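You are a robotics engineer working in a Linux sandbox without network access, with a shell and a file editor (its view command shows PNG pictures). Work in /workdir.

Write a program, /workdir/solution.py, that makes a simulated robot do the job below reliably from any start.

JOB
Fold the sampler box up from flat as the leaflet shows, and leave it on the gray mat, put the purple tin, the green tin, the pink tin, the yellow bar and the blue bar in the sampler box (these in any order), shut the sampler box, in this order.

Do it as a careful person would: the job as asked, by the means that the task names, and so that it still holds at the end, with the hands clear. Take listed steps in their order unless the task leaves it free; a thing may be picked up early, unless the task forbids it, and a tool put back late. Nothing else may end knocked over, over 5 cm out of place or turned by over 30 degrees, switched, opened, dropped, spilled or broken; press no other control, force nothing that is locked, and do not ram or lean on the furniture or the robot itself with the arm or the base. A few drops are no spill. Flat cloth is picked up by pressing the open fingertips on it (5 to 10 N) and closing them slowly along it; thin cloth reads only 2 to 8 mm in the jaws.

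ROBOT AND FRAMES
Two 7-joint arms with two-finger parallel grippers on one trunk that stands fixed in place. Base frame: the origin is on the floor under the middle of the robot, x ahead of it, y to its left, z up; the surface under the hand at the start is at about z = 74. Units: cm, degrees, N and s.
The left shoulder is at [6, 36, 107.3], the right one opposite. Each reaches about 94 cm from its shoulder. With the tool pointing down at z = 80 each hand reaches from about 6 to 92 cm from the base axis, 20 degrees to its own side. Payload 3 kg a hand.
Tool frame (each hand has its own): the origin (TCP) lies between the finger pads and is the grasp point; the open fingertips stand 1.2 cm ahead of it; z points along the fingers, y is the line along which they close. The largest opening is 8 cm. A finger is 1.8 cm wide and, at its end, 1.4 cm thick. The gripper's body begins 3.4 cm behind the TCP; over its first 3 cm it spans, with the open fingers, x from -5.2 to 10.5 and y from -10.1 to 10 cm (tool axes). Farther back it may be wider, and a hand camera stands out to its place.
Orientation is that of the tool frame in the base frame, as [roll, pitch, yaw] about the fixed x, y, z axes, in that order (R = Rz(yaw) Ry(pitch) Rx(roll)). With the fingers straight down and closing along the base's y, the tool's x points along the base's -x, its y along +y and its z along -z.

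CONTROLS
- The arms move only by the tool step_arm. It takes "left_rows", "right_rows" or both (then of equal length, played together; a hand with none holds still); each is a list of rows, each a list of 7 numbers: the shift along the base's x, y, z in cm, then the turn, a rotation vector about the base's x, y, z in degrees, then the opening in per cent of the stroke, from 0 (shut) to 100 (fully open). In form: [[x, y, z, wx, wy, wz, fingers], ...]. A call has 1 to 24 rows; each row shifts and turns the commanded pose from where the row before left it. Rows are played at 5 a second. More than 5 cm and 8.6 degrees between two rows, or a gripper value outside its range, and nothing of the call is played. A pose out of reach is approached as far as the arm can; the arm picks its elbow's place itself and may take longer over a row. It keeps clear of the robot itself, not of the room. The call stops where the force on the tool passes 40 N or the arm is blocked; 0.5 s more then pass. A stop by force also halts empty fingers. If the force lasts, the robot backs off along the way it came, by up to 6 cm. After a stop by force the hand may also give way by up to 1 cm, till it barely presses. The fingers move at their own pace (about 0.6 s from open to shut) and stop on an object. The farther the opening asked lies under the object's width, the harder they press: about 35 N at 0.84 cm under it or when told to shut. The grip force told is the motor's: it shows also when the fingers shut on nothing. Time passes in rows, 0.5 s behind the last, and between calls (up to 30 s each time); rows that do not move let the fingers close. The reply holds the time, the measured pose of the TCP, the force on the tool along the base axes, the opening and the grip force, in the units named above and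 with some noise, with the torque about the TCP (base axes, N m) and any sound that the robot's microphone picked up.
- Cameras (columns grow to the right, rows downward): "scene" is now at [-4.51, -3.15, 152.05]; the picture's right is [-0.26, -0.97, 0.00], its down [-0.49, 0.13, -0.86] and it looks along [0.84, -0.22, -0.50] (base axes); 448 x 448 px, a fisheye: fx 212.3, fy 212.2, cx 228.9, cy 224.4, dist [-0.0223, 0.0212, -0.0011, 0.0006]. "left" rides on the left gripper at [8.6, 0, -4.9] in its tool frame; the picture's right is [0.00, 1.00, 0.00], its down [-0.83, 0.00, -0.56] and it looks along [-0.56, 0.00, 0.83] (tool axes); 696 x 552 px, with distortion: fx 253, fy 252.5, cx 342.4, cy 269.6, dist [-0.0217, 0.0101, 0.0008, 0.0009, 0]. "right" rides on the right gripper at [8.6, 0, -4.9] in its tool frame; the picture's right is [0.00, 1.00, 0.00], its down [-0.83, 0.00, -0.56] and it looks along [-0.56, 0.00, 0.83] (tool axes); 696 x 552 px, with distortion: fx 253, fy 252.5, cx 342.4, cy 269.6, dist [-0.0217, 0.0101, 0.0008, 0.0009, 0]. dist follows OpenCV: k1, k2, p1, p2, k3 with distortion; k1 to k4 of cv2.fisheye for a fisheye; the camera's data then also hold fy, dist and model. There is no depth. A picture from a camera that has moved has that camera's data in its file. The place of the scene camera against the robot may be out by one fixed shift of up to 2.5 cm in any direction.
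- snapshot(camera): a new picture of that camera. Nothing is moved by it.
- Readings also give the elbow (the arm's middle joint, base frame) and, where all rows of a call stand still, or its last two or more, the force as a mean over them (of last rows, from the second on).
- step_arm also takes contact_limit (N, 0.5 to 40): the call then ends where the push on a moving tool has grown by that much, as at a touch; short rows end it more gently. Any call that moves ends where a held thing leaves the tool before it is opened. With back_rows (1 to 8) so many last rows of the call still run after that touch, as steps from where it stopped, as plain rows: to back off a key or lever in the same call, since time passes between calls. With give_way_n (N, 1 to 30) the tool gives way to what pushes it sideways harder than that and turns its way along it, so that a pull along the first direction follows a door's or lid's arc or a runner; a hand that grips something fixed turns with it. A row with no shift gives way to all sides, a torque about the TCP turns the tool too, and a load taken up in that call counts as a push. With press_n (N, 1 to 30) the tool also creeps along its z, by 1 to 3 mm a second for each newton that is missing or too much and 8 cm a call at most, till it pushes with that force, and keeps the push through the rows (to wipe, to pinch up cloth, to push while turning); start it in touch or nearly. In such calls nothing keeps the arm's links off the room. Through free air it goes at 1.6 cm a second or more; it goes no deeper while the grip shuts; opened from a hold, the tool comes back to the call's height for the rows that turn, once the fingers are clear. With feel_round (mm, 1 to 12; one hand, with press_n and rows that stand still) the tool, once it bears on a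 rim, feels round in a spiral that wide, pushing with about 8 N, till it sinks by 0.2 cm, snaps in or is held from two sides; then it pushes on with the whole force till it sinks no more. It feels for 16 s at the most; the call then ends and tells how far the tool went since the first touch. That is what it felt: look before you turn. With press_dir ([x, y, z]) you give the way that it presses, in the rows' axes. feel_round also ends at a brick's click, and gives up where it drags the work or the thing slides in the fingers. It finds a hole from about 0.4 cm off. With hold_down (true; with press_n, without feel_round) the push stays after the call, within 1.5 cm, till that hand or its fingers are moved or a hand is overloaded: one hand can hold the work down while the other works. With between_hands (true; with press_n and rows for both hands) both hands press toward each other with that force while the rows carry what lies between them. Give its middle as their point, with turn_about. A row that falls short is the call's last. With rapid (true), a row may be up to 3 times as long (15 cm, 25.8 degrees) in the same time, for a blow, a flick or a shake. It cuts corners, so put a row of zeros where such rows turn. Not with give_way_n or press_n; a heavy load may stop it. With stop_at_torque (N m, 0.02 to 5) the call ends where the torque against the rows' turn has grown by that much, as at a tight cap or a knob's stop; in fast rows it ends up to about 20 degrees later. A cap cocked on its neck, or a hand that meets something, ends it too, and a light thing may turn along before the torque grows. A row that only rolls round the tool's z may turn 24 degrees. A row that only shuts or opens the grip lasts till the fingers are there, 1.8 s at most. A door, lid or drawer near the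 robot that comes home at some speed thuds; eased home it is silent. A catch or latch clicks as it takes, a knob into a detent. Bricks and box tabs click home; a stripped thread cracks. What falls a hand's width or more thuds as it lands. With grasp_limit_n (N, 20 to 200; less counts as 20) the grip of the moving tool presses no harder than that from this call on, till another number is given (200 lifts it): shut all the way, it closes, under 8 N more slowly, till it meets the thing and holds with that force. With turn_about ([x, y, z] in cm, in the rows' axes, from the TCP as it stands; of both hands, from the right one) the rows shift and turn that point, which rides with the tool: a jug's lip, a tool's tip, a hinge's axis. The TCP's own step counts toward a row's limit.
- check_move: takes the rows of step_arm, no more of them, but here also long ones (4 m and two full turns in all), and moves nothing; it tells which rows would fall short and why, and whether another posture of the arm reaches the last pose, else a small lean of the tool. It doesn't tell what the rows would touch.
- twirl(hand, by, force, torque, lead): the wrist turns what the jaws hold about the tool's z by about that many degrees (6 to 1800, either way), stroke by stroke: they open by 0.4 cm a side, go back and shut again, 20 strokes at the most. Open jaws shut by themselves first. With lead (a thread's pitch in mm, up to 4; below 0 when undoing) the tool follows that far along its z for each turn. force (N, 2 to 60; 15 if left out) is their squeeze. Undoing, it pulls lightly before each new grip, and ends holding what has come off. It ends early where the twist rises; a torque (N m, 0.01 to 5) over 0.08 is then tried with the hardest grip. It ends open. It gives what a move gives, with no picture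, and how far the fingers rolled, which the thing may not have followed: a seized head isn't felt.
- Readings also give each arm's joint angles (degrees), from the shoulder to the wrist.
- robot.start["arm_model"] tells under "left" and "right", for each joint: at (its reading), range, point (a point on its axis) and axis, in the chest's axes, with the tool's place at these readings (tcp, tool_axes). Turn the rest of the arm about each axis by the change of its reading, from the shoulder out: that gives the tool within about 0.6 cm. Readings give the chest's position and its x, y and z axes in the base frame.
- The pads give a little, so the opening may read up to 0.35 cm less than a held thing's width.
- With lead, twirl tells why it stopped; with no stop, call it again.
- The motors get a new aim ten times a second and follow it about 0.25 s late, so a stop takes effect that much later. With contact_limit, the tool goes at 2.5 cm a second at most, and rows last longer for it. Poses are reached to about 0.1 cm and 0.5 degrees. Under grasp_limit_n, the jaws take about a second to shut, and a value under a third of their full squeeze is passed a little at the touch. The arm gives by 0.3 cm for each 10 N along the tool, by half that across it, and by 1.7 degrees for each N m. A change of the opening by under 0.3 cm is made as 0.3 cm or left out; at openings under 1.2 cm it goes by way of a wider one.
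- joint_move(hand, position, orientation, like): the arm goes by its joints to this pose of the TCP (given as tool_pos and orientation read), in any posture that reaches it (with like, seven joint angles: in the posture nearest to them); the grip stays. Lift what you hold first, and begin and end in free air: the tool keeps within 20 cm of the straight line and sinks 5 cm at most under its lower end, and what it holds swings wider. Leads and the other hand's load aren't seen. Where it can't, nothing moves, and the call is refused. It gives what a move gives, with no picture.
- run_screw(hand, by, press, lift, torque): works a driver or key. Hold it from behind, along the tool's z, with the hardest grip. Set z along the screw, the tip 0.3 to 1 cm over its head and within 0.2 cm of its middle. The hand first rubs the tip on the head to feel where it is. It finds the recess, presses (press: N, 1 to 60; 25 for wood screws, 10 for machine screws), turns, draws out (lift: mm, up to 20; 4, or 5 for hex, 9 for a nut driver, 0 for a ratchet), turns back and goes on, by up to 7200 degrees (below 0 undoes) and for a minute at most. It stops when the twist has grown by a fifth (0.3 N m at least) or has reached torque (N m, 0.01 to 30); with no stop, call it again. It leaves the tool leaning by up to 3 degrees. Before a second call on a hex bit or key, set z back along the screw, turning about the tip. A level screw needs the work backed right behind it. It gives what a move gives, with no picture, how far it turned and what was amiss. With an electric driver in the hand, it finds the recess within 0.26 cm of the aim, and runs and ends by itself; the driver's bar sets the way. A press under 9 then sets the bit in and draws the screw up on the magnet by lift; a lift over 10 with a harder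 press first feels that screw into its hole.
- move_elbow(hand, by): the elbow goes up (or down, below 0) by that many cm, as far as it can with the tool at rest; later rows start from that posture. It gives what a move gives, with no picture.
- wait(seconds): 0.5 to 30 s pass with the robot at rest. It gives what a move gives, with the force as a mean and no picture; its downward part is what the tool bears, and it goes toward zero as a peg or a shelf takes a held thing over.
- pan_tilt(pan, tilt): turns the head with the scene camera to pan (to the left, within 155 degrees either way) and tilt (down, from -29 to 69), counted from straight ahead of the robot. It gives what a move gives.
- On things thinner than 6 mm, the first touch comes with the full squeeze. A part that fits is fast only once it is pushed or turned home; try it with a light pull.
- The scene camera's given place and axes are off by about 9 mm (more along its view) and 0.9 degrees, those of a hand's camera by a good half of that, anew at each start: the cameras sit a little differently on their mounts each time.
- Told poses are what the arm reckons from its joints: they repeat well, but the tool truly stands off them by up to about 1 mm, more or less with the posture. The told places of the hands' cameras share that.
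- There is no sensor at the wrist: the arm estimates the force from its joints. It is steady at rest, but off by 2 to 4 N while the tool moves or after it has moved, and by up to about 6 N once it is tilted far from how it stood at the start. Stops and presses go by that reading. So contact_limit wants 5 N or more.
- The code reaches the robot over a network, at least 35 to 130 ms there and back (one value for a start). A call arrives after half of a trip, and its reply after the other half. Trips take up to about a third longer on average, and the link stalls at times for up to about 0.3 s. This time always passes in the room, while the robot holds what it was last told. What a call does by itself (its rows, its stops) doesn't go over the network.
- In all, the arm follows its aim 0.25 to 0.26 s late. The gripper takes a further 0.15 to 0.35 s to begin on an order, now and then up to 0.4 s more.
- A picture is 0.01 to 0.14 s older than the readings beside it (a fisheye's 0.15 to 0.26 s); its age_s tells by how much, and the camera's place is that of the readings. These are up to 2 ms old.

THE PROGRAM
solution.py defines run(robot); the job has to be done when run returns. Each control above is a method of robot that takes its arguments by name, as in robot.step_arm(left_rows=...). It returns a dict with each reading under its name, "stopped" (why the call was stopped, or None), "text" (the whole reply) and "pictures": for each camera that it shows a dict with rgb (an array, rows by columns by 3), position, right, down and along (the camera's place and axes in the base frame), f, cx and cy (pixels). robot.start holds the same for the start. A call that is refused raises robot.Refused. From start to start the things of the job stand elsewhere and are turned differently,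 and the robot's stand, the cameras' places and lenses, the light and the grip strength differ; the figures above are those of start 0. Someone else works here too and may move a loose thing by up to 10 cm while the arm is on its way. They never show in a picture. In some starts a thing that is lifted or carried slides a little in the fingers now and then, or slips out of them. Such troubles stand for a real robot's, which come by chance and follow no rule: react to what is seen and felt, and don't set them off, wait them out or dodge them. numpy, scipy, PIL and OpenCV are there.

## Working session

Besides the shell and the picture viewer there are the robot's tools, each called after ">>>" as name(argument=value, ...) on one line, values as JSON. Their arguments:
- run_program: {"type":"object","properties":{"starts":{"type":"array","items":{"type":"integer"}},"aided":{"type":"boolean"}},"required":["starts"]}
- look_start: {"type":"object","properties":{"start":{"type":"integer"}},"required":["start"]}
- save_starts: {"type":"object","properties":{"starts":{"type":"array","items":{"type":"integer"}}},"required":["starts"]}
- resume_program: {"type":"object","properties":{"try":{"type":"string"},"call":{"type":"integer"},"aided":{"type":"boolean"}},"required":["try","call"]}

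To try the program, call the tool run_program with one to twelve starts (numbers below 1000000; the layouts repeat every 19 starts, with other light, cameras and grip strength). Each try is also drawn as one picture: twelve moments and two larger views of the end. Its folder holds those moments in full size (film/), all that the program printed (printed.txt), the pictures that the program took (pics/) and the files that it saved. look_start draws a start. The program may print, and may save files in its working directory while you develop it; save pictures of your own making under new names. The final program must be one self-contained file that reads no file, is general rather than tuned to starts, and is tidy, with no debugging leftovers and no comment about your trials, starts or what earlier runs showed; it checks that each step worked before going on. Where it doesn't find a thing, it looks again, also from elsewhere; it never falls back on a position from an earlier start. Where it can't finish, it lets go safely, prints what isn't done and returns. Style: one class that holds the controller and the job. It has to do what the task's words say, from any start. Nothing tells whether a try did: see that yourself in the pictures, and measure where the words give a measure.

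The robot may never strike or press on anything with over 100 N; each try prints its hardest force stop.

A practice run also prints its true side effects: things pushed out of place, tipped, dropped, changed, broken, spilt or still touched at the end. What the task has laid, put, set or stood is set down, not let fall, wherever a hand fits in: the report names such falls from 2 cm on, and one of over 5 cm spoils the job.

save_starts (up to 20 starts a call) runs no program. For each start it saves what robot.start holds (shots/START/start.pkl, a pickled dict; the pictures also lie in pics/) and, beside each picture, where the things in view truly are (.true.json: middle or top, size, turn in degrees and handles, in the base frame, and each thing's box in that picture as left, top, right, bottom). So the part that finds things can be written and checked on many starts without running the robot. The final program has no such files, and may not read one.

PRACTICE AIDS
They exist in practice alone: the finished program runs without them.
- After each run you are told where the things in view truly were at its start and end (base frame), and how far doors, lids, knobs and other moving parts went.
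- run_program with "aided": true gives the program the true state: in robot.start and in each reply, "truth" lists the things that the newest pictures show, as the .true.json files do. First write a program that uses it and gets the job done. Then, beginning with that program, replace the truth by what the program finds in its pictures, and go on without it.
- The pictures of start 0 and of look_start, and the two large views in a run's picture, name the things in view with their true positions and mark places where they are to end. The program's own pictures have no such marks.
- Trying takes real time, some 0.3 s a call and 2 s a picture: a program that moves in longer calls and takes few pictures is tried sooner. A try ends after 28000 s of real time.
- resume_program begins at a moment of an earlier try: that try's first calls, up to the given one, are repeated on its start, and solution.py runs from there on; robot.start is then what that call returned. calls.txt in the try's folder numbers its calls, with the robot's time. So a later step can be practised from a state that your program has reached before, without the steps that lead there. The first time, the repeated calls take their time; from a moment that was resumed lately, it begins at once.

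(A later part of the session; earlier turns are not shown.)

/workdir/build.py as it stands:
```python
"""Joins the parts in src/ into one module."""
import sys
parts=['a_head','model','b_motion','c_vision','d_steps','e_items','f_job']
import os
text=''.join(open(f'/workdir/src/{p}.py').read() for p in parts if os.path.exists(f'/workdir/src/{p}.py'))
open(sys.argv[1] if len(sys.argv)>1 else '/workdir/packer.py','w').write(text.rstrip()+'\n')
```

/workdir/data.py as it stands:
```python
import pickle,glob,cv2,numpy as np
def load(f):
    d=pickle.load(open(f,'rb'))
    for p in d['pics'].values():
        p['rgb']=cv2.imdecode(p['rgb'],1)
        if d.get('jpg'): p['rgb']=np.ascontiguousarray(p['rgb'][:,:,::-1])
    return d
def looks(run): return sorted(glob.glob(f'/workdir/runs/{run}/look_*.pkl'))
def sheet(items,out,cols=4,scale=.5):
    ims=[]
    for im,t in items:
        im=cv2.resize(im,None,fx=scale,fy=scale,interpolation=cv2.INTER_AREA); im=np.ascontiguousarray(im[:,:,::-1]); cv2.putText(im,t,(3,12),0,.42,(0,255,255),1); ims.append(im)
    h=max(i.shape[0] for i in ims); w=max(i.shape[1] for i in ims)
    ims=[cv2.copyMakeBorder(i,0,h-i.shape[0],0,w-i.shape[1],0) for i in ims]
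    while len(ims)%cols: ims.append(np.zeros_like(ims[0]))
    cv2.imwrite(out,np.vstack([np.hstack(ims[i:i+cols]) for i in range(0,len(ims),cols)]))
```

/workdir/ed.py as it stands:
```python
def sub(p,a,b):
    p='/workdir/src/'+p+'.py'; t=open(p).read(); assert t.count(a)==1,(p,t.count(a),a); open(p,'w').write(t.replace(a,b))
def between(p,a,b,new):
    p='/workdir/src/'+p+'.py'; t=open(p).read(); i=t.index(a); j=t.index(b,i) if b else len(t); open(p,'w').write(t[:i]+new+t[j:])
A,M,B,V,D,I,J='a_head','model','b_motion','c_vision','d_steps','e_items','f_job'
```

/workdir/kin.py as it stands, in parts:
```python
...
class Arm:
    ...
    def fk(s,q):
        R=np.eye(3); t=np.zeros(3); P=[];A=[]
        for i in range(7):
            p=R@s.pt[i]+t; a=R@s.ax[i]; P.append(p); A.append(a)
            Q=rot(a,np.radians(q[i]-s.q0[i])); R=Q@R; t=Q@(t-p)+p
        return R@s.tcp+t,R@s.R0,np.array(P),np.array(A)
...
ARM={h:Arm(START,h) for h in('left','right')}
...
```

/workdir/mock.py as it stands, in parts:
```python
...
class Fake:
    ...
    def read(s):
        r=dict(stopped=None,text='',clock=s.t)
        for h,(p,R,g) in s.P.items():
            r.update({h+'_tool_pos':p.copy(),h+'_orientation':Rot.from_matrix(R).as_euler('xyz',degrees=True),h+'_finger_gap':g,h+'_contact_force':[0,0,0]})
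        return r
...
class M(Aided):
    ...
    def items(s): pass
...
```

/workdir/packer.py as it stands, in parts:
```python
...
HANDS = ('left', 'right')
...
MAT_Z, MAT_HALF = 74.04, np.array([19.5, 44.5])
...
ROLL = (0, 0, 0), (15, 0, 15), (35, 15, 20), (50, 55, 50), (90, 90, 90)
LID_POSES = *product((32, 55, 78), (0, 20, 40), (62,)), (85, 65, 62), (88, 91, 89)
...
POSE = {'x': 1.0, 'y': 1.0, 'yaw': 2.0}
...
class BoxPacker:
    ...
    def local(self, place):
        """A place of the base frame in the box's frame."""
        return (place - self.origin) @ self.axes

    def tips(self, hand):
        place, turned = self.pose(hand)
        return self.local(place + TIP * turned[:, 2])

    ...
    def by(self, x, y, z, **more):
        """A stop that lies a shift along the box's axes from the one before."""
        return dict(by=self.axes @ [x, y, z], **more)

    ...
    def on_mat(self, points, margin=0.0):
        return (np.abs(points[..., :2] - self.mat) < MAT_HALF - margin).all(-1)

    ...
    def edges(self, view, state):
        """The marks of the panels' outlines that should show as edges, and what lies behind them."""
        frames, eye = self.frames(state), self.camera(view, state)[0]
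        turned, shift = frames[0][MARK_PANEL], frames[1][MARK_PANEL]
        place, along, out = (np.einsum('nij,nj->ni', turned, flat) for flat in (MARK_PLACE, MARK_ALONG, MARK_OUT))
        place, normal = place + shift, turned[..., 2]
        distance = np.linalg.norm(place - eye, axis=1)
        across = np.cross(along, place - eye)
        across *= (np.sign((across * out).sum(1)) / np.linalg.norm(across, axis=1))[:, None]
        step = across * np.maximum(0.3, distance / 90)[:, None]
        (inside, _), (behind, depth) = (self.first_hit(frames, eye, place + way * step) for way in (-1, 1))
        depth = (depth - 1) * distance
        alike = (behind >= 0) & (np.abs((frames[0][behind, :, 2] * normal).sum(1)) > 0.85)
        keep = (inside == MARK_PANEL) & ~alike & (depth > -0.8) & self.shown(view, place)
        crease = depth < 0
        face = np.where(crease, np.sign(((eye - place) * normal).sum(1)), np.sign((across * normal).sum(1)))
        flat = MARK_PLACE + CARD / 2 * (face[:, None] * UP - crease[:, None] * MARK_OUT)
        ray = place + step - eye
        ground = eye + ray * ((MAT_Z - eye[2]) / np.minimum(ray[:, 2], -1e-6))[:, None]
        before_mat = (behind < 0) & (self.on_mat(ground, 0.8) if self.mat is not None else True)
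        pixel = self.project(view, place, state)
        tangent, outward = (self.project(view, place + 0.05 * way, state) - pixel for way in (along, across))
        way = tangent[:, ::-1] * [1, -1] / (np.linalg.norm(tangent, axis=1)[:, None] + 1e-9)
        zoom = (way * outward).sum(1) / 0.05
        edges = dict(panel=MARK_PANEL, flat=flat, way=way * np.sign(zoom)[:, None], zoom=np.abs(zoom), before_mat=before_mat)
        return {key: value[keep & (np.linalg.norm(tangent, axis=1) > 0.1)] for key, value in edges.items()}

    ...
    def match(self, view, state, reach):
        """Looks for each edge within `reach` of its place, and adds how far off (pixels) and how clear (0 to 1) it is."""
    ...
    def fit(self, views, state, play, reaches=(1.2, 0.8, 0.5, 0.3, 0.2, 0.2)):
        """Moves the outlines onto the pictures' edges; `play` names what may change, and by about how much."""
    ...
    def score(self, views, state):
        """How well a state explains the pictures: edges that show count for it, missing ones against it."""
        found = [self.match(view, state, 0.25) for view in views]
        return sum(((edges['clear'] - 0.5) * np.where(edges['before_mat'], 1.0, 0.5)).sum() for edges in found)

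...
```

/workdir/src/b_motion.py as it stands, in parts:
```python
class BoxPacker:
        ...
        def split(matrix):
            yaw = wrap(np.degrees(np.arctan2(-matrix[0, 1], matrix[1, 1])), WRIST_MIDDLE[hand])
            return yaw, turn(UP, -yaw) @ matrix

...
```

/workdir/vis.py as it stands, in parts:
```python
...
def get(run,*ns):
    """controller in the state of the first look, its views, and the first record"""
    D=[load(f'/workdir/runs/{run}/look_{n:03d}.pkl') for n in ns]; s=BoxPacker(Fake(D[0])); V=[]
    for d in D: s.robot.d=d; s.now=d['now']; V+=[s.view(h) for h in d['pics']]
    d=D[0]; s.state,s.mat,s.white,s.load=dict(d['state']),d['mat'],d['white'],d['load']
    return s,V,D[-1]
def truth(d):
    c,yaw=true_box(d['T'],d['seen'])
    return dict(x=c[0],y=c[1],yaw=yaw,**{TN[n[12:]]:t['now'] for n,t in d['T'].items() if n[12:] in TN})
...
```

```bash
cd /workdir && for r in 057_start50 057_start53 057_start54 057_start52 056_start49; do echo $r; awk '/== fold the near side/{p=1} /== fold the far front/{p=0} p' runs/$r/trace.txt | grep -B2 -A2 "^floor" | grep -v "^--" | cut -c1-150 | head -12; done
```

```text
057_start50
  look L22 197:0.85 at 60.9 -4.5 174.3 err -0.02 0.01 0.1 
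  look L23 34:0.88 at 61.0 -4.4 174.7 err 0.09 0.08 -0.1 
floor 0.080 t=50 #43 q6=21| L 16.6 -5.5 0.7 F 1 -2 2 g0.0 | R 0.1 11.5 0.3 F 6 4 22 g8.0 | box 0.1 0.1 y-1 
one t=54 #44 q6=20| L 16.4 -5.5 0.6 F 1 -1 3 g0.0 | R -0.2 11.5 0.3 F 2 1 18 g8.0 | box -0.4 0.0 y-1 fBE=1 nBE=1 nS=2
two t=58 #45 q6=24| L 12.0 -5.5 4.5 F 1 -2 1 g0.0 | R -0.2 11.5 0.3 F 2 1 19 g8.0 | box -0.4 0.0 y-1 nS=4
  look L35 201:0.86 at 60.3 -4.1 178.3 err 0.00 0.03 -0.2 
  look L36 32:0.87 at 60.5 -3.9 178.8 err 0.11 0.06 0.6 
floor 0.070 t=98 #77 q6=21| L 16.5 -5.5 0.6 F 1 -2 1 g0.0 | R 0.3 11.6 0.3 F 6 2 22 g8.0 | box 0.1 0.1 y-1 nS=2
one t=102 #78 q6=20| L 16.5 -5.5 0.6 F 1 -2 2 g0.0 | R 0.0 11.6 0.2 F -1 1 20 g8.0 | box -0.3 0.1 y-1 nS=4
two t=106 #79 q6=25| L 12.0 -5.4 4.7 F 5 -4 5 g0.0 | R 0.0 11.6 0.2 F -2 1 19 g8.0 | box -0.3 0.1 y-1 nS=67
  look L40 217:0.89 at 60.7 -4.1 177.7 err -0.01 0.03 -0.2 
  look L41 44:0.93 at 60.6 -3.9 177.7 err -0.06 0.25 -0.1 
057_start53
  look L16 212:0.83 at 50.3 -13.6 179.4 err -0.00 0.01 0.3 
  look L17 34:0.80 at 50.1 -13.5 178.8 err -0.18 -0.01 -0.4 
floor -0.000 t=42 #34 q6=10| L 16.4 -5.5 0.5 F -0 -2 3 g0.0 | R -0.4 11.6 0.3 F 8 3 23 g8.0 | box -0.2 -0.0 y0 
  STOP t=46 #35 stopped in row 16 (right hand): the force on the tool passed its limit at 40 N (the readings are from after the stop); the commanded p
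  at stop t=46 #35 q6=11| L 14.9 -5.5 2.6 F 1 -1 2 g0.0 | R -0.6 11.6 0.3 F -0 0 -0 g8.0 | box -0.5 -0.0 y0 nBE=1 fBE=1
  look L21 215:0.83 at 50.6 -13.5 178.7 err 0.04 0.03 0.0 nS 1:14
  look L22 37:0.82 at 50.6 -13.4 178.4 err 0.01 0.07 -0.5 nS 1:13
floor 0.010 t=67 #51 q6=12| L 16.4 -5.5 0.5 F 1 -2 1 g0.0 | R -0.2 11.6 0.3 F 7 3 23 g8.0 | box -0.1 0.1 y1 
one t=71 #52 q6=12| L 16.5 -5.5 0.6 F 0 -0 1 g0.0 | R -0.4 11.6 0.3 F 1 2 20 g8.0 | box -0.4 0.1 y-0 nS=3
two t=75 #53 q6=12| L 12.0 -5.5 4.5 F 3 -2 1 g0.0 | R -0.4 11.5 0.3 F -0 2 19 g8.0 | box -0.5 0.1 y-0 nS=67
  look L26 224:0.88 at 51.0 -13.5 178.2 err 0.05 -0.02 0.3 
  look L27 44:0.94 at 51.1 -13.5 178.1 err 0.13 -0.01 0.2 
057_start54
  look L22 211:0.81 at 59.4 -8.8 182.3 err -0.01 0.00 -0.1 
  look L23 27:0.84 at 59.5 -8.6 182.6 err 0.00 0.17 0.4 
floor -0.020 t=49 #44 q6=22| L 16.5 -5.5 0.5 F -2 -0 -2 g0.0 | R 0.1 11.6 0.2 F 6 0 22 g8.0 | box 0.0 0.2 y-1 
one t=53 #45 q6=22| L 16.5 -5.5 0.5 F -2 -4 -1 g0.0 | R -0.1 11.6 0.3 F -1 1 20 g8.0 | box -0.4 0.2 y-1 nS=2 nBE=1 fBE=1
two t=57 #46 q6=23| L 12.2 -5.5 4.7 F 4 -4 5 g0.0 | R -0.2 11.6 0.3 F -3 1 19 g8.0 | box -0.5 0.2 y-2 nS=63
  look L32 216:0.91 at 59.9 -8.8 181.6 err -0.03 0.03 0.4 
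  look L33 44:0.93 at 59.9 -8.8 181.5 err -0.06 0.13 0.2 
floor 0.030 t=100 #77 q6=36| L 0.0 -11.4 0.2 F 5 -4 21 g8.0 | R -16.4 5.5 0.6 F -2 -1 -0 g0.0 | box -0.1 0.1 y-0 
one t=104 #78 q6=36| L 0.1 -11.4 0.2 F 6 -5 21 g8.0 | R -16.5 5.5 0.6 F -1 2 1 g0.0 | box 0.0 0.1 y-0 fS=8
two t=108 #79 q6=36| L 0.1 -11.3 0.2 F 5 -4 21 g8.0 | R -12.1 5.5 4.5 F -5 -1 2 g0.0 | box 0.0 0.2 y-0 fS=71
057_start52
  look L16 226:0.81 at 50.3 -8.2 179.5 err -0.02 0.13 -0.1 
  look L17 32:0.84 at 50.4 -8.1 179.8 err 0.14 0.15 0.0 
floor 0.000 t=42 #35 q6=14| L 16.5 -5.5 0.5 F 0 0 1 g0.0 | R 0.2 11.4 0.3 F 8 2 23 g8.0 | box 0.0 0.2 y0 
one t=46 #36 q6=14| L 16.5 -5.5 0.5 F 0 0 1 g0.0 | R -0.1 11.4 0.3 F -0 0 20 g8.0 | box -0.4 0.2 y-1 nS=3 nBE=1 fBE=1
two t=51 #37 q6=14| L 12.2 -5.5 4.7 F 8 -2 9 g0.0 | R -0.2 11.4 0.3 F -2 0 20 g8.0 | box -0.5 0.2 y-1 nS=64
  look L21 216:0.90 at 50.7 -8.2 178.8 err -0.01 0.17 0.1 
  look L22 44:0.95 at 50.7 -8.1 178.8 err -0.01 0.28 0.1 
floor 0.040 t=78 #55 q6=26| L -0.0 -11.3 0.3 F 8 -3 23 g8.0 | R -16.5 5.5 0.6 F 1 -1 0 g0.0 | box -0.1 0.3 y0 
one t=82 #56 q6=26| L -0.0 -11.3 0.2 F 7 -2 22 g8.0 | R -16.5 5.5 0.6 F 0 -1 -0 g0.0 | box 0.1 0.3 y-1 fS=8
two t=86 #57 q6=26| L -0.0 -11.2 0.2 F 7 -2 22 g8.0 | R -12.0 5.5 4.5 F -3 -1 -0 g0.0 | box 0.1 0.4 y-1 fS=71
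056_start49
  look L20 228:0.83 at 45.5 -13.9 177.8 err 0.09 0.16 -0.4 
  look L21 29:0.84 at 45.6 -13.9 177.9 err 0.06 0.22 0.1 
floor -0.080 t=50 #40 q6=4| L 16.5 -5.5 0.5 F -0 -1 -1 g0.0 | R 0.1 11.5 0.2 F 6 3 26 g8.0 | box 0.0 0.2 y0 
one t=54 #41 q6=7| L 16.4 -5.5 0.4 F 0 -1 -1 g0.0 | R -0.1 11.5 0.2 F 1 -2 27 g8.0 | box -0.3 0.2 y-1 fBE=1 nS=5
two t=58 #42 q6=7| L 12.1 -5.4 4.4 F 4 0 -0 g0.0 | R -0.1 11.5 0.2 F 2 -1 27 g8.0 | box -0.3 0.2 y-1 nS=68
  look L25 212:0.91 at 45.7 -14.0 177.3 err 0.04 0.14 0.1 
  look L26 44:0.97 at 45.7 -13.8 177.4 err -0.07 0.26 -0.1 
floor -0.040 t=88 #60 q6=22| L -0.1 -11.3 0.2 F 7 -5 24 g8.0 | R -16.5 5.6 0.6 F 0 -2 1 g0.0 | box -0.1 0.3 y-0 
one t=92 #61 q6=22| L -0.1 -11.3 0.2 F 6 -6 24 g8.0 | R -16.5 5.5 0.5 F 1 -1 1 g0.0 | box 0.0 0.3 y-0 fS=8
two t=96 #62 q6=22| L -0.1 -11.2 0.2 F 6 -5 23 g8.0 | R -12.0 5.5 4.4 F -4 -1 -2 g0.0 | box 0.1 0.4 y-0 fS=71
```

```bash
cd /workdir && for r in 057_start50 057_start51 057_start54; do echo $r; awk '/== fold the front/{p=1} /== fold the near wing/{p=0} /again: fold the front/{p=0} p' runs/$r/trace.txt | cut -c1-170 | head -22; done; grep -h "^down\|^shut\|^pads" runs/05[467]*/trace.txt | grep -v "g8.0 | R" | cut -c1-150 | sort | awk '{$2="";$3="";$4="";print}' | sed 's/| R [^|]*|/|/'
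```

```text
057_start50
== fold the front t=251 #162
  look L65 189:0.96 at 60.3 -4.1 176.4 err 0.04 0.02 -0.2 
  look L66 54:0.95 at 60.6 -4.2 176.7 err 0.14 -0.10 0.1 
floor 0.080 t=266 #174 q6=20| L 5.8 -20.9 0.6 F 3 -1 -0 g0.0 | R 0.1 6.6 0.7 F 2 1 19 g0.0 | box 0.1 -0.1 y0 fS=87 fBE=98 nBE=98 nS=87
one t=273 #176 q6=20| L 5.8 -20.9 0.6 F 2 -3 1 g0.0 | R 0.1 6.7 0.7 F 2 4 17 g0.0 | box 0.0 0.1 y0 WT=5 IW=8
two t=279 #178 q6=21| L 5.9 -14.2 8.3 F 3 -5 -1 g0.0 | R 0.1 6.7 0.7 F 0 3 17 g0.0 | box 0.0 0.1 y0 FW=38 WT=19 IW=23
  look L67 44:0.85 at 60.7 -4.2 176.6 err 0.12 0.06 -0.4 
up t=282 #180 q6=16| L 5.8 -6.4 8.0 F 0 -3 2 g0.6 | R 0.1 6.7 0.7 F 1 3 16 g0.0 | box 0.1 0.1 y0 FW=90 IW=21
on t=284 #181 q6=16| L 5.8 -5.4 7.2 F 0 -4 9 g0.5 | R 0.1 6.7 0.7 F 1 3 16 g0.0 | box 0.1 0.1 y0 WT=32 IW=26
creased t=289 #183 q6=15| L 5.7 -5.2 6.1 F 2 -0 13 g0.5 | R 0.2 16.0 4.1 F 1 -2 -2 g8.0 | box 0.1 0.1 y0 FW=89 WT=98 nFE=91 IW=21 nBE=95 nS=90
astride t=296 #187 q6=15| L 5.8 -7.4 6.3 F -0 1 2 g7.6 | R -0.0 16.0 0.5 F 5 1 16 g8.0 | box 0.1 0.1 y0 fBE=94 FW=80 WT=74 nFE=88 IW=19 nS=86
in t=300 #188 q6=18| L 5.8 -6.4 1.1 F -1 -2 1 g2.7 | R -0.0 16.0 0.5 F 5 -0 16 g8.0 | box 0.0 -0.0 y0 FW=89 WT=92 nFE=90 IW=66 nS=89
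pads t=304 #190 q6=20| L 5.8 -7.0 1.0 F 3 -1 7 g1.4 | R 0.0 16.0 2.8 F -1 0 -3 g8.0 | box 0.0 -0.0 y0 WT=77 IW=94
shut t=306 #191 q6=20| L 5.7 -7.0 1.0 F 4 -2 8 g1.4 | R 0.0 16.0 2.8 F -1 0 -3 g8.0 | box -0.1 -0.0 y0 
down t=313 #198 q6=20| L 5.7 -7.0 1.1 F 13 -7 36 g1.4 | R 0.1 16.0 2.9 F -1 0 -3 g8.0 | box -0.1 -0.0 y0 WT=76 IW=96
>> fold the front: the front wall did not click home
  review FW=88 WT=68 IW=95 L69 73:1.00 188:0.94 at 60.8 -4.2 176.4 err 0.02 0.05 -0.3 WT 76:68
057_start51
== fold the front t=252 #160
  look L65 189:0.92 at 54.0 -13.7 181.5 err -0.05 -0.01 0.2 
  look L66 54:0.87 at 54.3 -13.7 181.7 err -0.01 -0.04 0.5 
floor 0.020 t=268 #172 q6=17| L 5.8 -20.9 0.6 F 3 1 -0 g0.0 | R 0.3 6.8 0.6 F 2 1 18 g0.0 | box -0.0 -0.0 y-1 fS=88 fBE=96 nS=88
one t=274 #174 q6=18| L 5.8 -20.8 0.6 F 1 1 1 g0.0 | R 0.3 6.9 0.6 F 0 2 18 g0.0 | box -0.1 0.1 y0 WT=5 IW=9
two t=281 #176 q6=18| L 5.8 -14.3 8.2 F 2 -1 2 g0.0 | R 0.3 6.9 0.6 F -0 2 18 g0.0 | box -0.1 0.1 y0 FW=39 WT=17 IW=23
  look L67 42:0.88 at 54.4 -13.8 181.5 err -0.02 -0.03 -0.2 
  NOTE left hand out of reach, approached as far as the arm can: row 2 (row 2: the arm would meet the other arm; short by 0.6 cm and 3.0 degrees)
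>> fold the front: a pose is out of reach
  MOVED sampler box [ 0.3 -4.7  0. ] tilt 0 t=283
  review FW=19 WT=-2 IW=12 L71 70:0.25 243:0.88 at 54.7 -18.5 182.5 err -0.02 0.00 -0.2 fS 82:91 WT 7:-2
057_start54
== fold the front t=213 #142
  look L57 204:0.95 at 59.5 -8.9 181.0 err -0.10 0.00 0.1 
  look L58 88:0.97 at 59.6 -8.9 180.9 err -0.05 -0.02 0.1 
floor -0.020 t=228 #154 q6=20| L 5.8 -20.9 0.5 F -3 -2 -1 g0.0 | R -0.0 6.8 0.7 F 0 0 21 g0.0 | box -0.1 -0.0 y0 nS=87 nBE=97 fBE=98 fS=88
one t=234 #156 q6=21| L 5.9 -21.0 0.5 F -2 -3 -2 g0.0 | R -0.1 6.8 0.7 F 1 3 21 g0.0 | box -0.2 0.1 y0 IW=8 WT=5
two t=240 #158 q6=21| L 5.8 -14.2 8.3 F -2 -4 -1 g0.0 | R -0.1 6.8 0.7 F -0 3 20 g0.0 | box -0.2 0.1 y0 IW=22 WT=18 FW=39
  look L59 65:0.87 at 59.7 -9.0 181.0 err -0.06 -0.02 0.1 
up t=244 #160 q6=19| L 5.8 -6.5 8.0 F -2 -4 -0 g0.6 | R -0.0 6.7 0.7 F -0 4 20 g0.0 | box -0.1 -0.0 y0 nFE=90 IW=20 FW=90
on t=246 #161 q6=17| L 5.8 -5.4 7.1 F 0 -5 6 g0.6 | R -0.0 6.7 0.7 F -1 3 20 g0.0 | box -0.1 -0.0 y0 IW=24 WT=34
creased t=250 #163 q6=17| L 5.8 -5.2 6.0 F -1 -1 7 g0.5 | R 0.3 16.0 4.1 F -1 0 1 g8.0 | box -0.1 -0.0 y0 nS=90 IW=21 WT=97 FW=88 nBE=95
astride t=257 #167 q6=17| L 5.8 -7.3 6.3 F -1 -1 -0 g7.6 | R -0.0 16.0 0.5 F 2 -2 15 g8.0 | box -0.2 -0.0 y0 nFE=88 nS=86 IW=18 WT=76 FW=78
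in t=261 #168 q6=20| L 5.8 -6.5 1.2 F -2 -2 0 g2.8 | R -0.1 15.9 0.5 F 1 -2 16 g8.0 | box -0.2 -0.0 y0 nFE=90 nS=89 IW=69 WT=86 FW=89
  STOP t=264 #170 stopped in row 7 (left hand): the held thing left the tool; the commanded pose is now the measured one
  at stop t=264 #170 q6=23| L 5.8 -7.0 1.0 F -2 -2 -2 g1.3 | R -0.1 16.0 2.9 F -2 1 0 g8.0 | box -0.2 0.3 y0 IW=107 WT=71 FW=90
pads t=265 #171 q6=23| L 5.8 -7.0 1.0 F -2 -2 -0 g1.3 | R -0.1 16.0 2.9 F -2 1 0 g8.0 | box -0.3 0.4 y0 
shut t=267 #172 q6=23| L 5.7 -7.0 1.0 F -2 -2 1 g0.8 | R -0.1 16.0 2.9 F -2 1 0 g8.0 | box -0.3 0.3 y0 WT=73
  SOUND t=273 heard: click, click
down t=273 #178 q6=23| L 5.6 -7.0 0.9 F 5 -7 23 g0.8 | R -0.0 16.0 2.9 F -2 1 0 g8.0 | box -0.3 0.4 y0 IW=97 WT=83
seat t=278 #181 q6=23| L 5.7 -7.1 0.8 F 6 -5 26 g2.5 | R -0.0 16.0 2.9 F -2 1 0 g8.0 | box -0.3 0.1 y0 IW=90 WT=89
  review FW=88 WT=80 IW=95 L61 86:0.99 186:0.94 at 59.9 -9.1 180.7 err -0.11 0.01 0.0 WT 89:80
done t=282 #185 q6=30| L 0.2 -12.0 14.2 F -2 -2 -1 g2.5 | R 0.0 21.9 14.0 F -1 -1 -1 g8.0 | box -0.1 0.0 y0 fFE=90
down    L 5.7 -6.9 0.9 F 7 -8 27 g0.8 | box 0.1 0.4 y0 WT=84 IW=97
down    L 5.6 -7.0 0.9 F 5 -7 23 g0.8 | box -0.3 0.4 y0 IW=97 WT=83
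down    L 5.7 -7.0 1.0 F 5 -6 28 g0.8 | box -0.0 0.3 y0 IW=97 WT=83
down    L 5.6 -7.0 0.9 F 9 -6 33 g0.8 | box -0.2 0.3 y-0 WT=84 IW=97
down    L 5.7 -7.0 0.9 F 2 -4 22 g0.8 | box 0.0 0.3 y0 WT=84 IW=97
down    L 5.7 -7.0 0.9 F 7 -8 20 g0.8 | box -0.0 0.3 y-0 WT=84 IW=97
down    L 5.7 -7.0 0.9 F 6 -9 29 g0.8 | box -0.0 0.3 y-0 WT=83 IW=97
down    L 5.7 -7.0 1.1 F 13 -7 36 g1.4 | box -0.1 -0.0 y0 WT=76 IW=96
down    L 5.7 -7.0 0.9 F 8 -3 31 g0.8 | box -0.2 0.3 y0 WT=83 IW=97
down    L 5.7 -7.0 1.0 F 8 -8 29 g0.8 | box -0.2 0.2 y-0 WT=83 IW=97
pads    L 5.8 -7.0 1.1 F 1 -0 4 g1.2 | box 0.2 0.2 y0
pads    L 5.8 -7.0 1.0 F -2 -2 -0 g1.3 | box -0.3 0.4 y0
pads    L 5.8 -7.0 1.1 F 0 -1 5 g1.2 | box -0.0 0.1 y0
pads    L 5.7 -7.1 1.1 F 3 -0 4 g1.3 | box -0.1 0.2 y-0
pads    L 5.8 -7.0 1.1 F 0 -0 7 g1.4 | box 0.1 -0.1 y0 WT=75 IW=98
pads    L 5.8 -7.0 1.0 F 3 -2 6 g1.4 | box -0.0 0.1 y-0 WT=77 IW=95 nS=88 nFE=90
pads    L 5.8 -7.1 1.0 F 0 -2 5 g1.3 | box 0.1 0.2 y-0
pads    L 5.8 -7.0 1.0 F 3 -1 7 g1.4 | box 0.0 -0.0 y0 WT=77 IW=94
pads    L 5.8 -7.0 1.1 F 2 3 5 g1.3 | box -0.1 0.2 y0 IW=107
pads    L 5.7 -7.0 1.1 F -0 1 4 g1.2 | box -0.2 -0.0 y-0
shut    L 5.7 -7.0 1.0 F -0 1 4 g0.8 | box 0.1 0.3 y0 WT=73
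shut    L 5.7 -7.0 1.0 F -2 -2 1 g0.8 | box -0.3 0.3 y0 WT=73
shut    L 5.8 -7.0 1.1 F 0 1 5 g0.8 | box -0.0 0.3 y0 IW=107 FW=90
shut    L 5.7 -7.1 1.1 F 3 0 4 g0.8 | box -0.1 0.2 y-0 FW=90 IW=108
shut    L 5.8 -7.0 1.1 F -1 0 7 g0.8 | box 0.0 0.2 y0 WT=73 IW=107
shut    L 5.7 -7.1 1.0 F 1 -1 5 g0.8 | box -0.0 0.3 y-0 WT=72 IW=108
shut    L 5.8 -7.0 1.0 F -2 -1 4 g0.8 | box -0.0 0.3 y-0 WT=73 IW=107 nFE=90
shut    L 5.7 -7.0 1.0 F 4 -2 8 g1.4 | box -0.1 -0.0 y0
shut    L 5.8 -7.0 1.0 F 2 3 6 g0.8 | box -0.2 0.3 y0 WT=75 IW=106
shut    L 5.8 -7.1 1.1 F 2 -1 6 g0.8 | box -0.1 0.1 y-0 FW=90 IW=107
```

```bash
cd /workdir && cat > t_arm3.py <<'E'
import glob,pickle,sys,numpy as np
from kin import *
from packer import *
np.set_printoptions(precision=1,suppress=True,linewidth=200)
class F:
    def __init__(s,d): s.start=d['now']
for run in sys.argv[2:]:
    for f in sorted(glob.glob(f'runs/{run}/look_*.pkl')):
        d=pickle.load(open(f,'rb'))
        if d['tag'].endswith(sys.argv[1]) and list(d['pics'])==['left']:
            n=d['now']; s=BoxPacker(F(d)); s.state=d['state']
            if s.tips('right')[2]>5: continue
            K={h:ARM[h].fk(n[h+'_joint angles']) for h in HANDS}
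            print(run[-7:],f[-7:-4],'%.0f %.0f'%(d['state']['x'],d['state']['y']),*[s.local(K[h][2][5]).round().astype(int) for h in HANDS],*[np.round(n[h+'_joint angles']).astype(int) for h in HANDS],*[np.round(n[h+'_elbow']).astype(int) for h in HANDS])
E
python3 t_arm3.py roll_front 056_start{49,45,20} 057_start{42,50,51,52,53,54}; grep -h "swing" runs/057_start51/trace.txt; sed -n '/== fold the near back/,/== fold the front/p' runs/057_start51/trace.txt | cut -c1-150;  grep -h "^one\|^floor" runs/057_start5[123]/trace.txt | awk 'NR>4' | grep -v " 16\.[3-6] -5.5\|-16\.[3-6] 5\.\| -2[01]\.[089] 0" | cut -c1-140
```

```text
start49 064 55 -14 [ 12 -20  30] [ 8 14 21] [ 35  24   5 126  -4  31  44] [-17  34  27 134 -12  14 -72] [ 22  24 133] [ 30 -39 129]
start45 050 55 -13 [ 13 -19  30] [ 8 14 21] [ 57  25 -17 125  13  32  32] [-15  35  26 133 -11  14 -73] [ 19  20 133] [ 30 -39 129]
start20 057 57 -14 [ 13 -19  30] [ 9 12 22] [ 43  26  -4 122   3  32  34] [ -3  32  17 132  12  14 -88] [ 22  22 132] [ 30 -35 130]
start42 094 54 -4 [ 13 -19  30] [ 9 13 22] [ 26  16   6 138  -4  26  36] [ 10  34  16 128  11  15 -80] [ 21  28 135] [ 29 -30 129]
start50 067 61 -4 [ 14 -18  30] [ 7 16 21] [ 20  24   7 125  -5  32  28] [ -8  43  29 118 -22  21 -54] [ 25  28 133] [ 33 -36 125]
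start50 073 61 -4 [ 14 -18  30] [ 7 18 21] [ 26  24   0 125   0  31  24] [-12  45  32 116 -28  22 -49] [ 24  27 133] [ 34 -37 125]
start50 079 61 -6 [ 14 -18  30] [ 7 17 21] [ 34  26  -6 122   4  32  23] [-12  44  30 118 -24  21 -54] [ 24  25 132] [ 33 -37 125]
start51 067 54 -14 [ 12 -20  30] [ 8  9 23] [ 40  23   0 127   0  30  42] [  15   30    4  133   36   18 -108] [ 21  23 133] [ 28 -30 131]
start51 081 55 -14 [ 12 -20  30] [ 9 11 22] [ 37  24   2 125  -2  31  41] [  2  31  14 133  20  15 -95] [ 22  24 133] [ 29 -33 130]
start52 056 56 -9 [ 14 -17  30] [ 8 16 21] [ 72  25 -35 130  28  32  17] [-15  38  30 129 -22  16 -61] [ 17  19 133] [ 31 -38 128]
start53 059 55 -13 [ 14 -18  30] [ 8 16 21] [ 74  29 -33 124  28  34  22] [-26  39  35 131 -30  17 -61] [ 16  17 132] [ 31 -43 128]
start54 059 60 -9 [ 14 -18  30] [ 8 15 21] [ 46  25 -12 123  10  32  26] [-13  41  29 121 -18  21 -65] [ 22  22 132] [ 32 -38 126]
  swing 2.6 s [-49.  27.  60. 139. -10.  23. -68.] [-0.02  0.02 -0.01]
  swing 5.4 s [-28.  22.  37. 130.  -2.  31. -78.] [ 0.01  0.05 -0.  ]
  swing 3.3 s [-70.  22.  83. 156.  -6.  18. -74.] [-0.01  0.01 -0.03]
  swing 3.8 s [  14.   -8.    5.  165.   32.   23. -102.] [-0.03 -0.    0.01]
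== fold the near back ear t=226 #146
  swing 3.8 s [  14.   -8.    5.  165.   32.   23. -102.] [-0.03 -0.    0.01]
  look L60 167:0.86 at 54.1 -13.6 181.3 err -0.05 0.08 -0.0 
  look L61 59:0.98 at 53.9 -13.7 181.0 err -0.02 0.03 -0.3 
pinch t=244 #155 q6=6| L 9.1 -5.0 3.0 F 2 1 1 g0.2 | R 8.8 3.8 3.2 F -4 -0 -2 g0.8 | box -0.0 0.1 y-0 nFE=88 nBE=172 nS=90
  review nBE=97 L63 145:0.89 125:0.89 at 53.9 -13.7 181.3 err -0.07 -0.01 -0.1 
done t=252 #160 q6=6| L 0.0 -12.1 14.0 F -1 1 0 g3.0 | R 0.3 22.0 14.1 F 1 0 0 g5.0 | box -0.1 -0.0 y-0 nBE=94 nS=85
== fold the front t=252 #160
floor -0.040 t=394 #251 q6=0| L -1.7 14.8 0.8 F 5 -3 21 g8.0 | R 15.2 23.6 0.5 F -1 1 0 g0.0 | box -0.1 0.0 y0 
one t=399 #252 q6=0| L -1.9 14.8 0.8 F 1 -1 21 g8.0 | R 15.2 23.6 0.5 F 1 1 -0 g0.0 | box -0.2 0.0 y1 nW=6
floor -0.070 t=436 #271 q6=22| L 1.7 14.9 0.8 F 4 -4 21 g8.0 | R -15.2 23.7 0.4 F 1 2 -0 g0.0 | box -0.1 0.1 y-0 
one t=440 #272 q6=23| L 1.7 15.0 0.8 F 5 -4 20 g8.0 | R -15.3 23.6 0.5 F -1 -0 -1 g0.0 | box -0.2 0.2 y-0 fW=9
floor -0.060 t=477 #291 q6=10| L -2.0 15.8 0.8 F 5 -2 20 g8.0 | R 5.4 33.4 0.5 F 0 1 0 g0.0 | box 0.1 -0.1 y0 fBE=95
one t=481 #292 q6=11| L -2.0 15.7 0.8 F 4 -3 21 g8.0 | R 5.6 33.6 0.4 F 0 1 -0 g0.0 | box -0.0 -0.2 y0 FL=7
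floor 0.030 t=306 #188 q6=6| L -1.7 14.8 0.7 F 7 -4 23 g8.0 | R 15.2 23.6 0.6 F -1 -1 0 g0.0 | box -0.1 0.0 y-0 fBE=96 fS=89
one t=310 #189 q6=7| L -1.9 14.8 0.7 F 1 -2 20 g8.0 | R 15.2 23.6 0.6 F 0 -1 1 g0.0 | box -0.2 0.0 y-0 nW=6
floor 0.040 t=345 #208 q6=32| L 1.6 14.8 0.7 F 4 -6 22 g8.0 | R -15.2 23.6 0.6 F 1 0 0 g0.0 | box 0.1 0.1 y-0 
one t=349 #209 q6=33| L 1.7 14.9 0.7 F 6 -6 23 g8.0 | R -15.2 23.6 0.6 F 0 0 0 g0.0 | box -0.0 0.2 y-0 fW=8
floor 0.010 t=385 #228 q6=14| L -2.0 15.8 0.7 F 4 -3 22 g8.0 | R 5.4 33.5 0.6 F -0 -1 1 g0.0 | box 0.0 -0.0 y0 
one t=389 #229 q6=14| L -2.0 15.8 0.7 F 3 -4 22 g8.0 | R 5.5 33.6 0.6 F 0 -1 1 g0.0 | box 0.0 -0.0 y0 FL=8
floor 0.000 t=327 #199 q6=9| L -1.7 14.8 0.7 F 5 -7 21 g8.0 | R 15.3 23.7 0.6 F -0 -0 0 g0.0 | box 0.0 -0.1 y-0 fS=89
one t=331 #200 q6=9| L -2.0 14.8 0.7 F -3 -4 18 g8.0 | R 15.2 23.5 0.5 F 1 1 -0 g0.0 | box -0.2 -0.1 y1 nW=6
floor 0.040 t=369 #220 q6=32| L 1.6 14.8 0.7 F 5 -10 22 g8.0 | R -15.2 23.6 0.6 F -0 1 -2 g0.0 | box -0.0 -0.2 y-1 
one t=374 #221 q6=32| L 1.7 14.9 0.7 F 5 -8 22 g8.0 | R -15.3 23.6 0.6 F -0 1 -1 g0.0 | box -0.1 -0.2 y-1 fW=8
floor 0.010 t=409 #240 q6=15| L -1.9 15.9 0.7 F 3 -5 21 g8.0 | R 5.5 33.6 0.6 F 0 1 -1 g0.0 | box 0.1 -0.2 y0 
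one t=413 #241 q6=16| L -1.9 15.8 0.7 F 3 -7 21 g8.0 | R 5.5 33.5 0.6 F 1 -1 -1 g0.0 | box -0.0 -0.2 y0 FL=8
```

```bash
cd /workdir && for r in runs/057*; do grep -h "swing" $r/trace.txt | cut -d' ' -f4- | sed 's/\] \[.*/]/' | tr -s ' ' | tr '\n' ' '; echo; done; grep -n "" runs/057_start51/calls.txt | sed -n 176,182p
```

```text
2.7 s [-30. 29. 52. 133. -12. 21. -56.] 2.9 s [-16. 25. 36. 125. -6. 30. -67.] 3.4 s [-44. 22. 70. 150. -9. 15. -60.] 4.0 s [ 16. -3. 17. 159. 32. 21. -89.] 
2.3 s [ -4. 39. 26. 101. 4. 37. -74.] 2.8 s [ 3. 42. 14. 89. 3. 46. -75.] 3.7 s [-32. 26. 57. 140. -10. 17. -57.] 2.2 s [-40. 11. 66. 151. 2. 18. -64.] 
2.6 s [-49. 27. 60. 139. -10. 23. -68.] 5.4 s [-28. 22. 37. 130. -2. 31. -78.] 3.3 s [-70. 22. 83. 156. -6. 18. -74.] 3.8 s [ 14. -8. 5. 165. 32. 23. -102.] 
2.9 s [-33. 34. 51. 125. -13. 28. -65.] 3.1 s [ -7. 27. 21. 116. 4. 35. -79.] 3.0 s [-54. 23. 73. 151. -8. 16. -66.] 3.5 s [ 18. -4. 8. 160. 32. 22. -95.] 
3.0 s [-38. 31. 51. 127. -9. 28. -72.] 2.7 s [-15. 27. 25. 118. 2. 36. -82.] 2.9 s [-67. 22. 80. 154. -7. 18. -74.] 3.8 s [ 14. -6. 4. 162. 32. 24. -102.] 
2.3 s [ -8. 37. 27. 103. 6. 39. -82.] 2.6 s [ 1. 41. 13. 91. 4. 47. -83.] 2.9 s [-46. 25. 64. 144. -10. 20. -67.] 2.5 s [-55. 4. 75. 154. 19. 22. -88.] 
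176:176 280.9 s step_arm
177:177 281.0 s snapshot
178:178 282.6 s step_arm
179:179 286.0 s step_arm
180:180 287.2 s step_arm
181:181 290.2 s step_arm
182:182 290.3 s snapshot
```

```bash
cd /workdir && cat > t_rev.py <<'E'
"""Replays recorded reviews with the current packer and compares with the truth."""
import sys,glob,pickle,os,re
os.environ['OMP_NUM_THREADS']=os.environ['OPENBLAS_NUM_THREADS']='1'
from multiprocessing import Pool
from vis import *
cv2.setNumThreads(1)
def one(a):
    run,n=a; s,V,d=get(run,n,n+1); step=d['tag'].split('/')[0]; T=truth(d)
    if 'front/' in d['tag'] : H=('front','top','inner'); O=[dict(zip(H,o)) for o in ROLL]
    elif 'back wall' in step: H=('back','lid'); O=[dict(zip(H,o)) for o in((0,0),(15,0),(36,0))]
    elif 'shut' in step: H=('back','lid','flap'); O=[dict(zip(H,o)) for o in LID_POSES]
    else: H=(step[9:],); O=[{H[0]:a} for a in range(0,121,15)]
    tr=[s.fit(V,{**s.state,**o},{**POSE,**dict.fromkeys(o,8.0)}) for o in O]; b=max(tr,key=lambda t:s.score(V,t))
    return run,n,step,[b[h]-T.get(h,np.nan) for h in H],np.hypot(b['x']-T['x'],b['y']-T['y']),[np.mean(np.r_[(lambda e:e['clear'][e['before_mat']])(s.match(v,b,.25)),1]) for v in V]
if __name__=='__main__':
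    jobs=[]
    for run in [os.path.basename(r) for p in sys.argv[1:] for r in sorted(glob.glob('runs/'+p))]:
        L=looks(run); tags=[(lambda d:(d['tag'],list(d['pics'])[0]))(pickle.load(open(f,'rb'))) for f in L]
        jobs+=[(run,i+1) for i,(t,h) in enumerate(tags) if t.endswith('review') and h=='left']
    R=Pool(os.cpu_count()).map(one,jobs); by={}
    for r in R: by.setdefault(r[2],[]).append(r)
    for k,v in by.items():
        E=np.array([r[3] for r in v]); print(f'{k:26s} n={len(v)} min',np.nanmin(E,0).round(),'max',np.nanmax(E,0).round(),'pos %.2f'%max(r[4] for r in v),'agree %.2f'%min(min(r[5]) for r in v),[(r[0][-2:],r[1]) for r in v if np.nanmax(np.abs(r[3]))>14])
E
nproc; time python3 t_rev.py '056*' '057*'
```

```text
2
fold the near side         n=15 min [-17.] max [13.] pos 0.13 agree 0.65 [('51', 24), ('54', 24)]
fold the far side          n=10 min [0.] max [2.] pos 0.15 agree 0.73 []
fold the far front ear     n=10 min [-3.] max [6.] pos 0.18 agree 0.73 []
fold the far back ear      n=10 min [-2.] max [11.] pos 0.17 agree 0.73 []
fold the near front ear    n=11 min [-8.] max [15.] pos 2.01 agree 0.23 [('42', 67)]
fold the near back ear     n=11 min [-4.] max [11.] pos 0.15 agree 0.66 []
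fold the front             n=12 min [ -2. -10.  -1.] max [22. 47. 40.] pos 5.24 agree 0.09 [('51', 68)]
fold the near wing         n=8 min [1.] max [2.] pos 0.16 agree 0.82 []
fold the far wing          n=8 min [1.] max [3.] pos 0.15 agree 0.87 []
fold the flap              n=8 min [-0.] max [1.] pos 0.20 agree 0.89 []
raise the back wall        n=8 min [32. -2.] max [37.  1.] pos 0.16 agree 0.08 [('20', 74), ('45', 67), ('49', 81), ('42', 111), ('51', 98), ('52', 73), ('53', 76), ('54', 76)]
shut the lid               n=8 min [ 1. -6. -1.] max [ 2. -2.  2.] pos 0.33 agree 0.81 []
real	0m34.969s
user	1m6.887s
sys	0m0.143s
```

```bash
cd /workdir && python3 - <<'E'
from ed import *
sub(V,"""        before_mat = (behind < 0) & (self.on_mat(ground, 0.8) if self.mat is not None else True)
""","""        before_mat = (behind < 0) & self.on_mat(ground, 0.8)
        keep &= (behind >= 0) | (ground[:, 0] > self.mat[0] - MAT_HALF[0] + 0.8)
""")
E
python3 build.py; python3 t_rev.py '056*' '057*' | head -3; python3 vis.py 057_start54 24 25
```

```text
fold the near side         n=15 min [-30.] max [6.] pos 0.13 agree 0.61 [('45', 20), ('50', 37), ('51', 24), ('51', 29), ('54', 24), ('54', 29)]
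fold the far side          n=10 min [0.] max [2.] pos 0.15 agree 0.73 []
fold the far front ear     n=10 min [-3.] max [6.] pos 0.18 agree 0.73 []
```

View /workdir/pics/t.png

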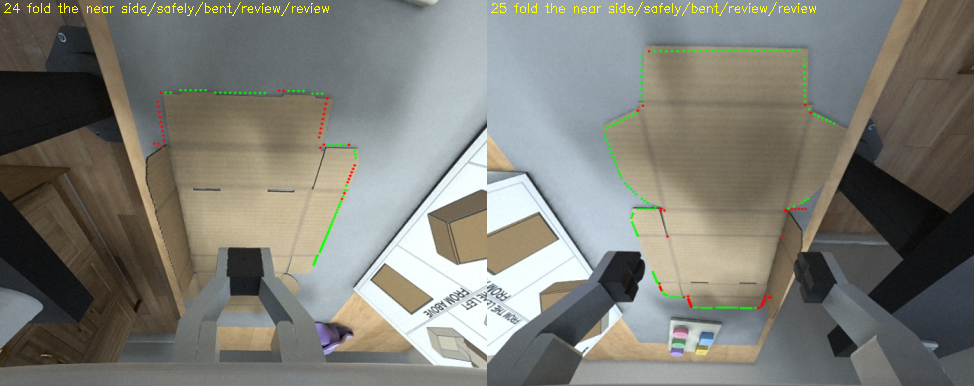

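```bash
cd /workdir && python3 - <<'E'
t=open('t_rev.py').read()
t=t.replace("O=[{H[0]:a} for a in range(0,121,15)]","rest={'side':80,' ear':97,'wing':95,'flap':61}[H[0][-4:]]; O=[{H[0]:a} for a in np.linspace(0,rest,5)]")
t=t.replace("b=max(tr,key=lambda t:s.score(V,t))","sc=np.array([s.score(V,t) for t in tr]); b=tr[np.argmax(sc+BONUS*(np.arange(len(sc))==len(sc)-1))]\n    if H[0]=='near side' or ('ear' in H[0] and sc.argmax()<4): print(run,n,H,T.get(H[0]),(sc-sc[-1]).round(),[round(t[H[0]]) for t in tr])")
t=t.replace("def one(a):","BONUS=6\ndef one(a):")
open('t_rev.py','w').write(t)
E
python3 t_rev.py '056*' '057*' | cut -c1-150 | head -32
```

```text
056_start20 22 ('near side',) 2.6 [24. 24. -1. -5.  0.] [2, 6, 35, 61, 81]
056_start20 27 ('near side',) 80.7 [-49. -47.  -4.   1.   0.] [0, 21, 51, 81, 81]
056_start42 24 ('near side',) 80.9 [-75. -79. -38.   0.   0.] [-8, 2, 51, 82, 82]
057_start42 67 ('near front ear',) -0.4 [61. 61. 11.  5.  0.] [-1, -1, 48, 70, 93]
057_start50 24 ('near side',) 4.3 [38. 38. 12.  6.  0.] [5, 7, 33, 61, 80]
057_start50 37 ('near side',) 80.9 [-49. -48.   0.   1.   0.] [0, 20, 52, 82, 82]
057_start52 18 ('near side',) 81.3 [-44. -42.  -3.   1.   0.] [0, 20, 51, 80, 81]
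057_start54 24 ('near side',) 80.5 [-35. -34.   5.   5.   0.] [0, 20, 50, 77, 82]
057_start54 29 ('near side',) 80.5 [-37. -36.   4.   3.   0.] [0, 21, 51, 78, 81]
057_start54 39 ('far front ear',) 93.8 [-25. -22. -19.   0.   0.] [-2, 31, 52, 86, 92]
057_start54 64 ('near wing',) 94.3 [-31. -30. -34.   0.   0.] [-3, 25, 48, 95, 96]
056_start42 71 ('near back ear',) 74.9 [-12.  -5.  -6.   3.   0.] [0, 25, 49, 74, 89]
056_start42 76 ('near back ear',) 80.4 [-11.  -7.  -6.   2.   0.] [0, 25, 51, 75, 95]
056_start45 20 ('near side',) 80.7 [-42. -40.   2.   2.   0.] [0, 21, 50, 79, 81]
056_start45 30 ('far front ear',) 94.3 [-24. -22. -16.   0.   0.] [-2, 34, 52, 91, 95]
056_start49 22 ('near side',) 79.8 [-49. -47.  -3.   0.   0.] [0, 21, 52, 79, 79]
056_start49 69 ('near wing',) 93.8 [-54. -56. -53.   0.   0.] [-2, 25, 49, 95, 95]
057_start42 24 ('near side',) 80.4 [-77. -75. -38.   0.   0.] [-5, -2, 51, 81, 81]
057_start51 24 ('near side',) 81.0 [-46. -44.   5.  -0.   0.] [2, 21, 52, 81, 82]
057_start51 29 ('near side',) 84.1 [-39. -35.   2.   1.   0.] [0, 20, 48, 84, 85]
057_start53 18 ('near side',) 0.6 [25. 25. -2. -6.  0.] [1, 8, 35, 61, 82]
057_start53 23 ('near side',) 79.5 [-40. -38.  -5.   1.   0.] [0, 21, 50, 79, 79]
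057_start53 64 ('near wing',) 93.7 [-45. -39. -39.   0.   0.] [-1, 25, 48, 95, 95]
fold the near side         n=15 min [-1.] max [3.] pos 0.13 agree 0.65 []
fold the far side          n=10 min [1.] max [2.] pos 0.15 agree 0.73 []
fold the far front ear     n=10 min [-1.] max [5.] pos 0.18 agree 0.73 []
fold the far back ear      n=10 min [-0.] max [8.] pos 0.16 agree 0.73 []
fold the near front ear    n=11 min [-6.] max [4.] pos 0.15 agree 0.74 []
fold the near back ear     n=11 min [-1.] max [15.] pos 0.15 agree 0.66 [('42', 71), ('42', 76)]
fold the front             n=12 min [ -2. -10.  -1.] max [22. 47. 40.] pos 5.24 agree 0.09 [('51', 68)]
fold the near wing         n=8 min [1.] max [2.] pos 0.15 agree 0.82 []
fold the far wing          n=8 min [2.] max [3.] pos 0.15 agree 0.87 []
```

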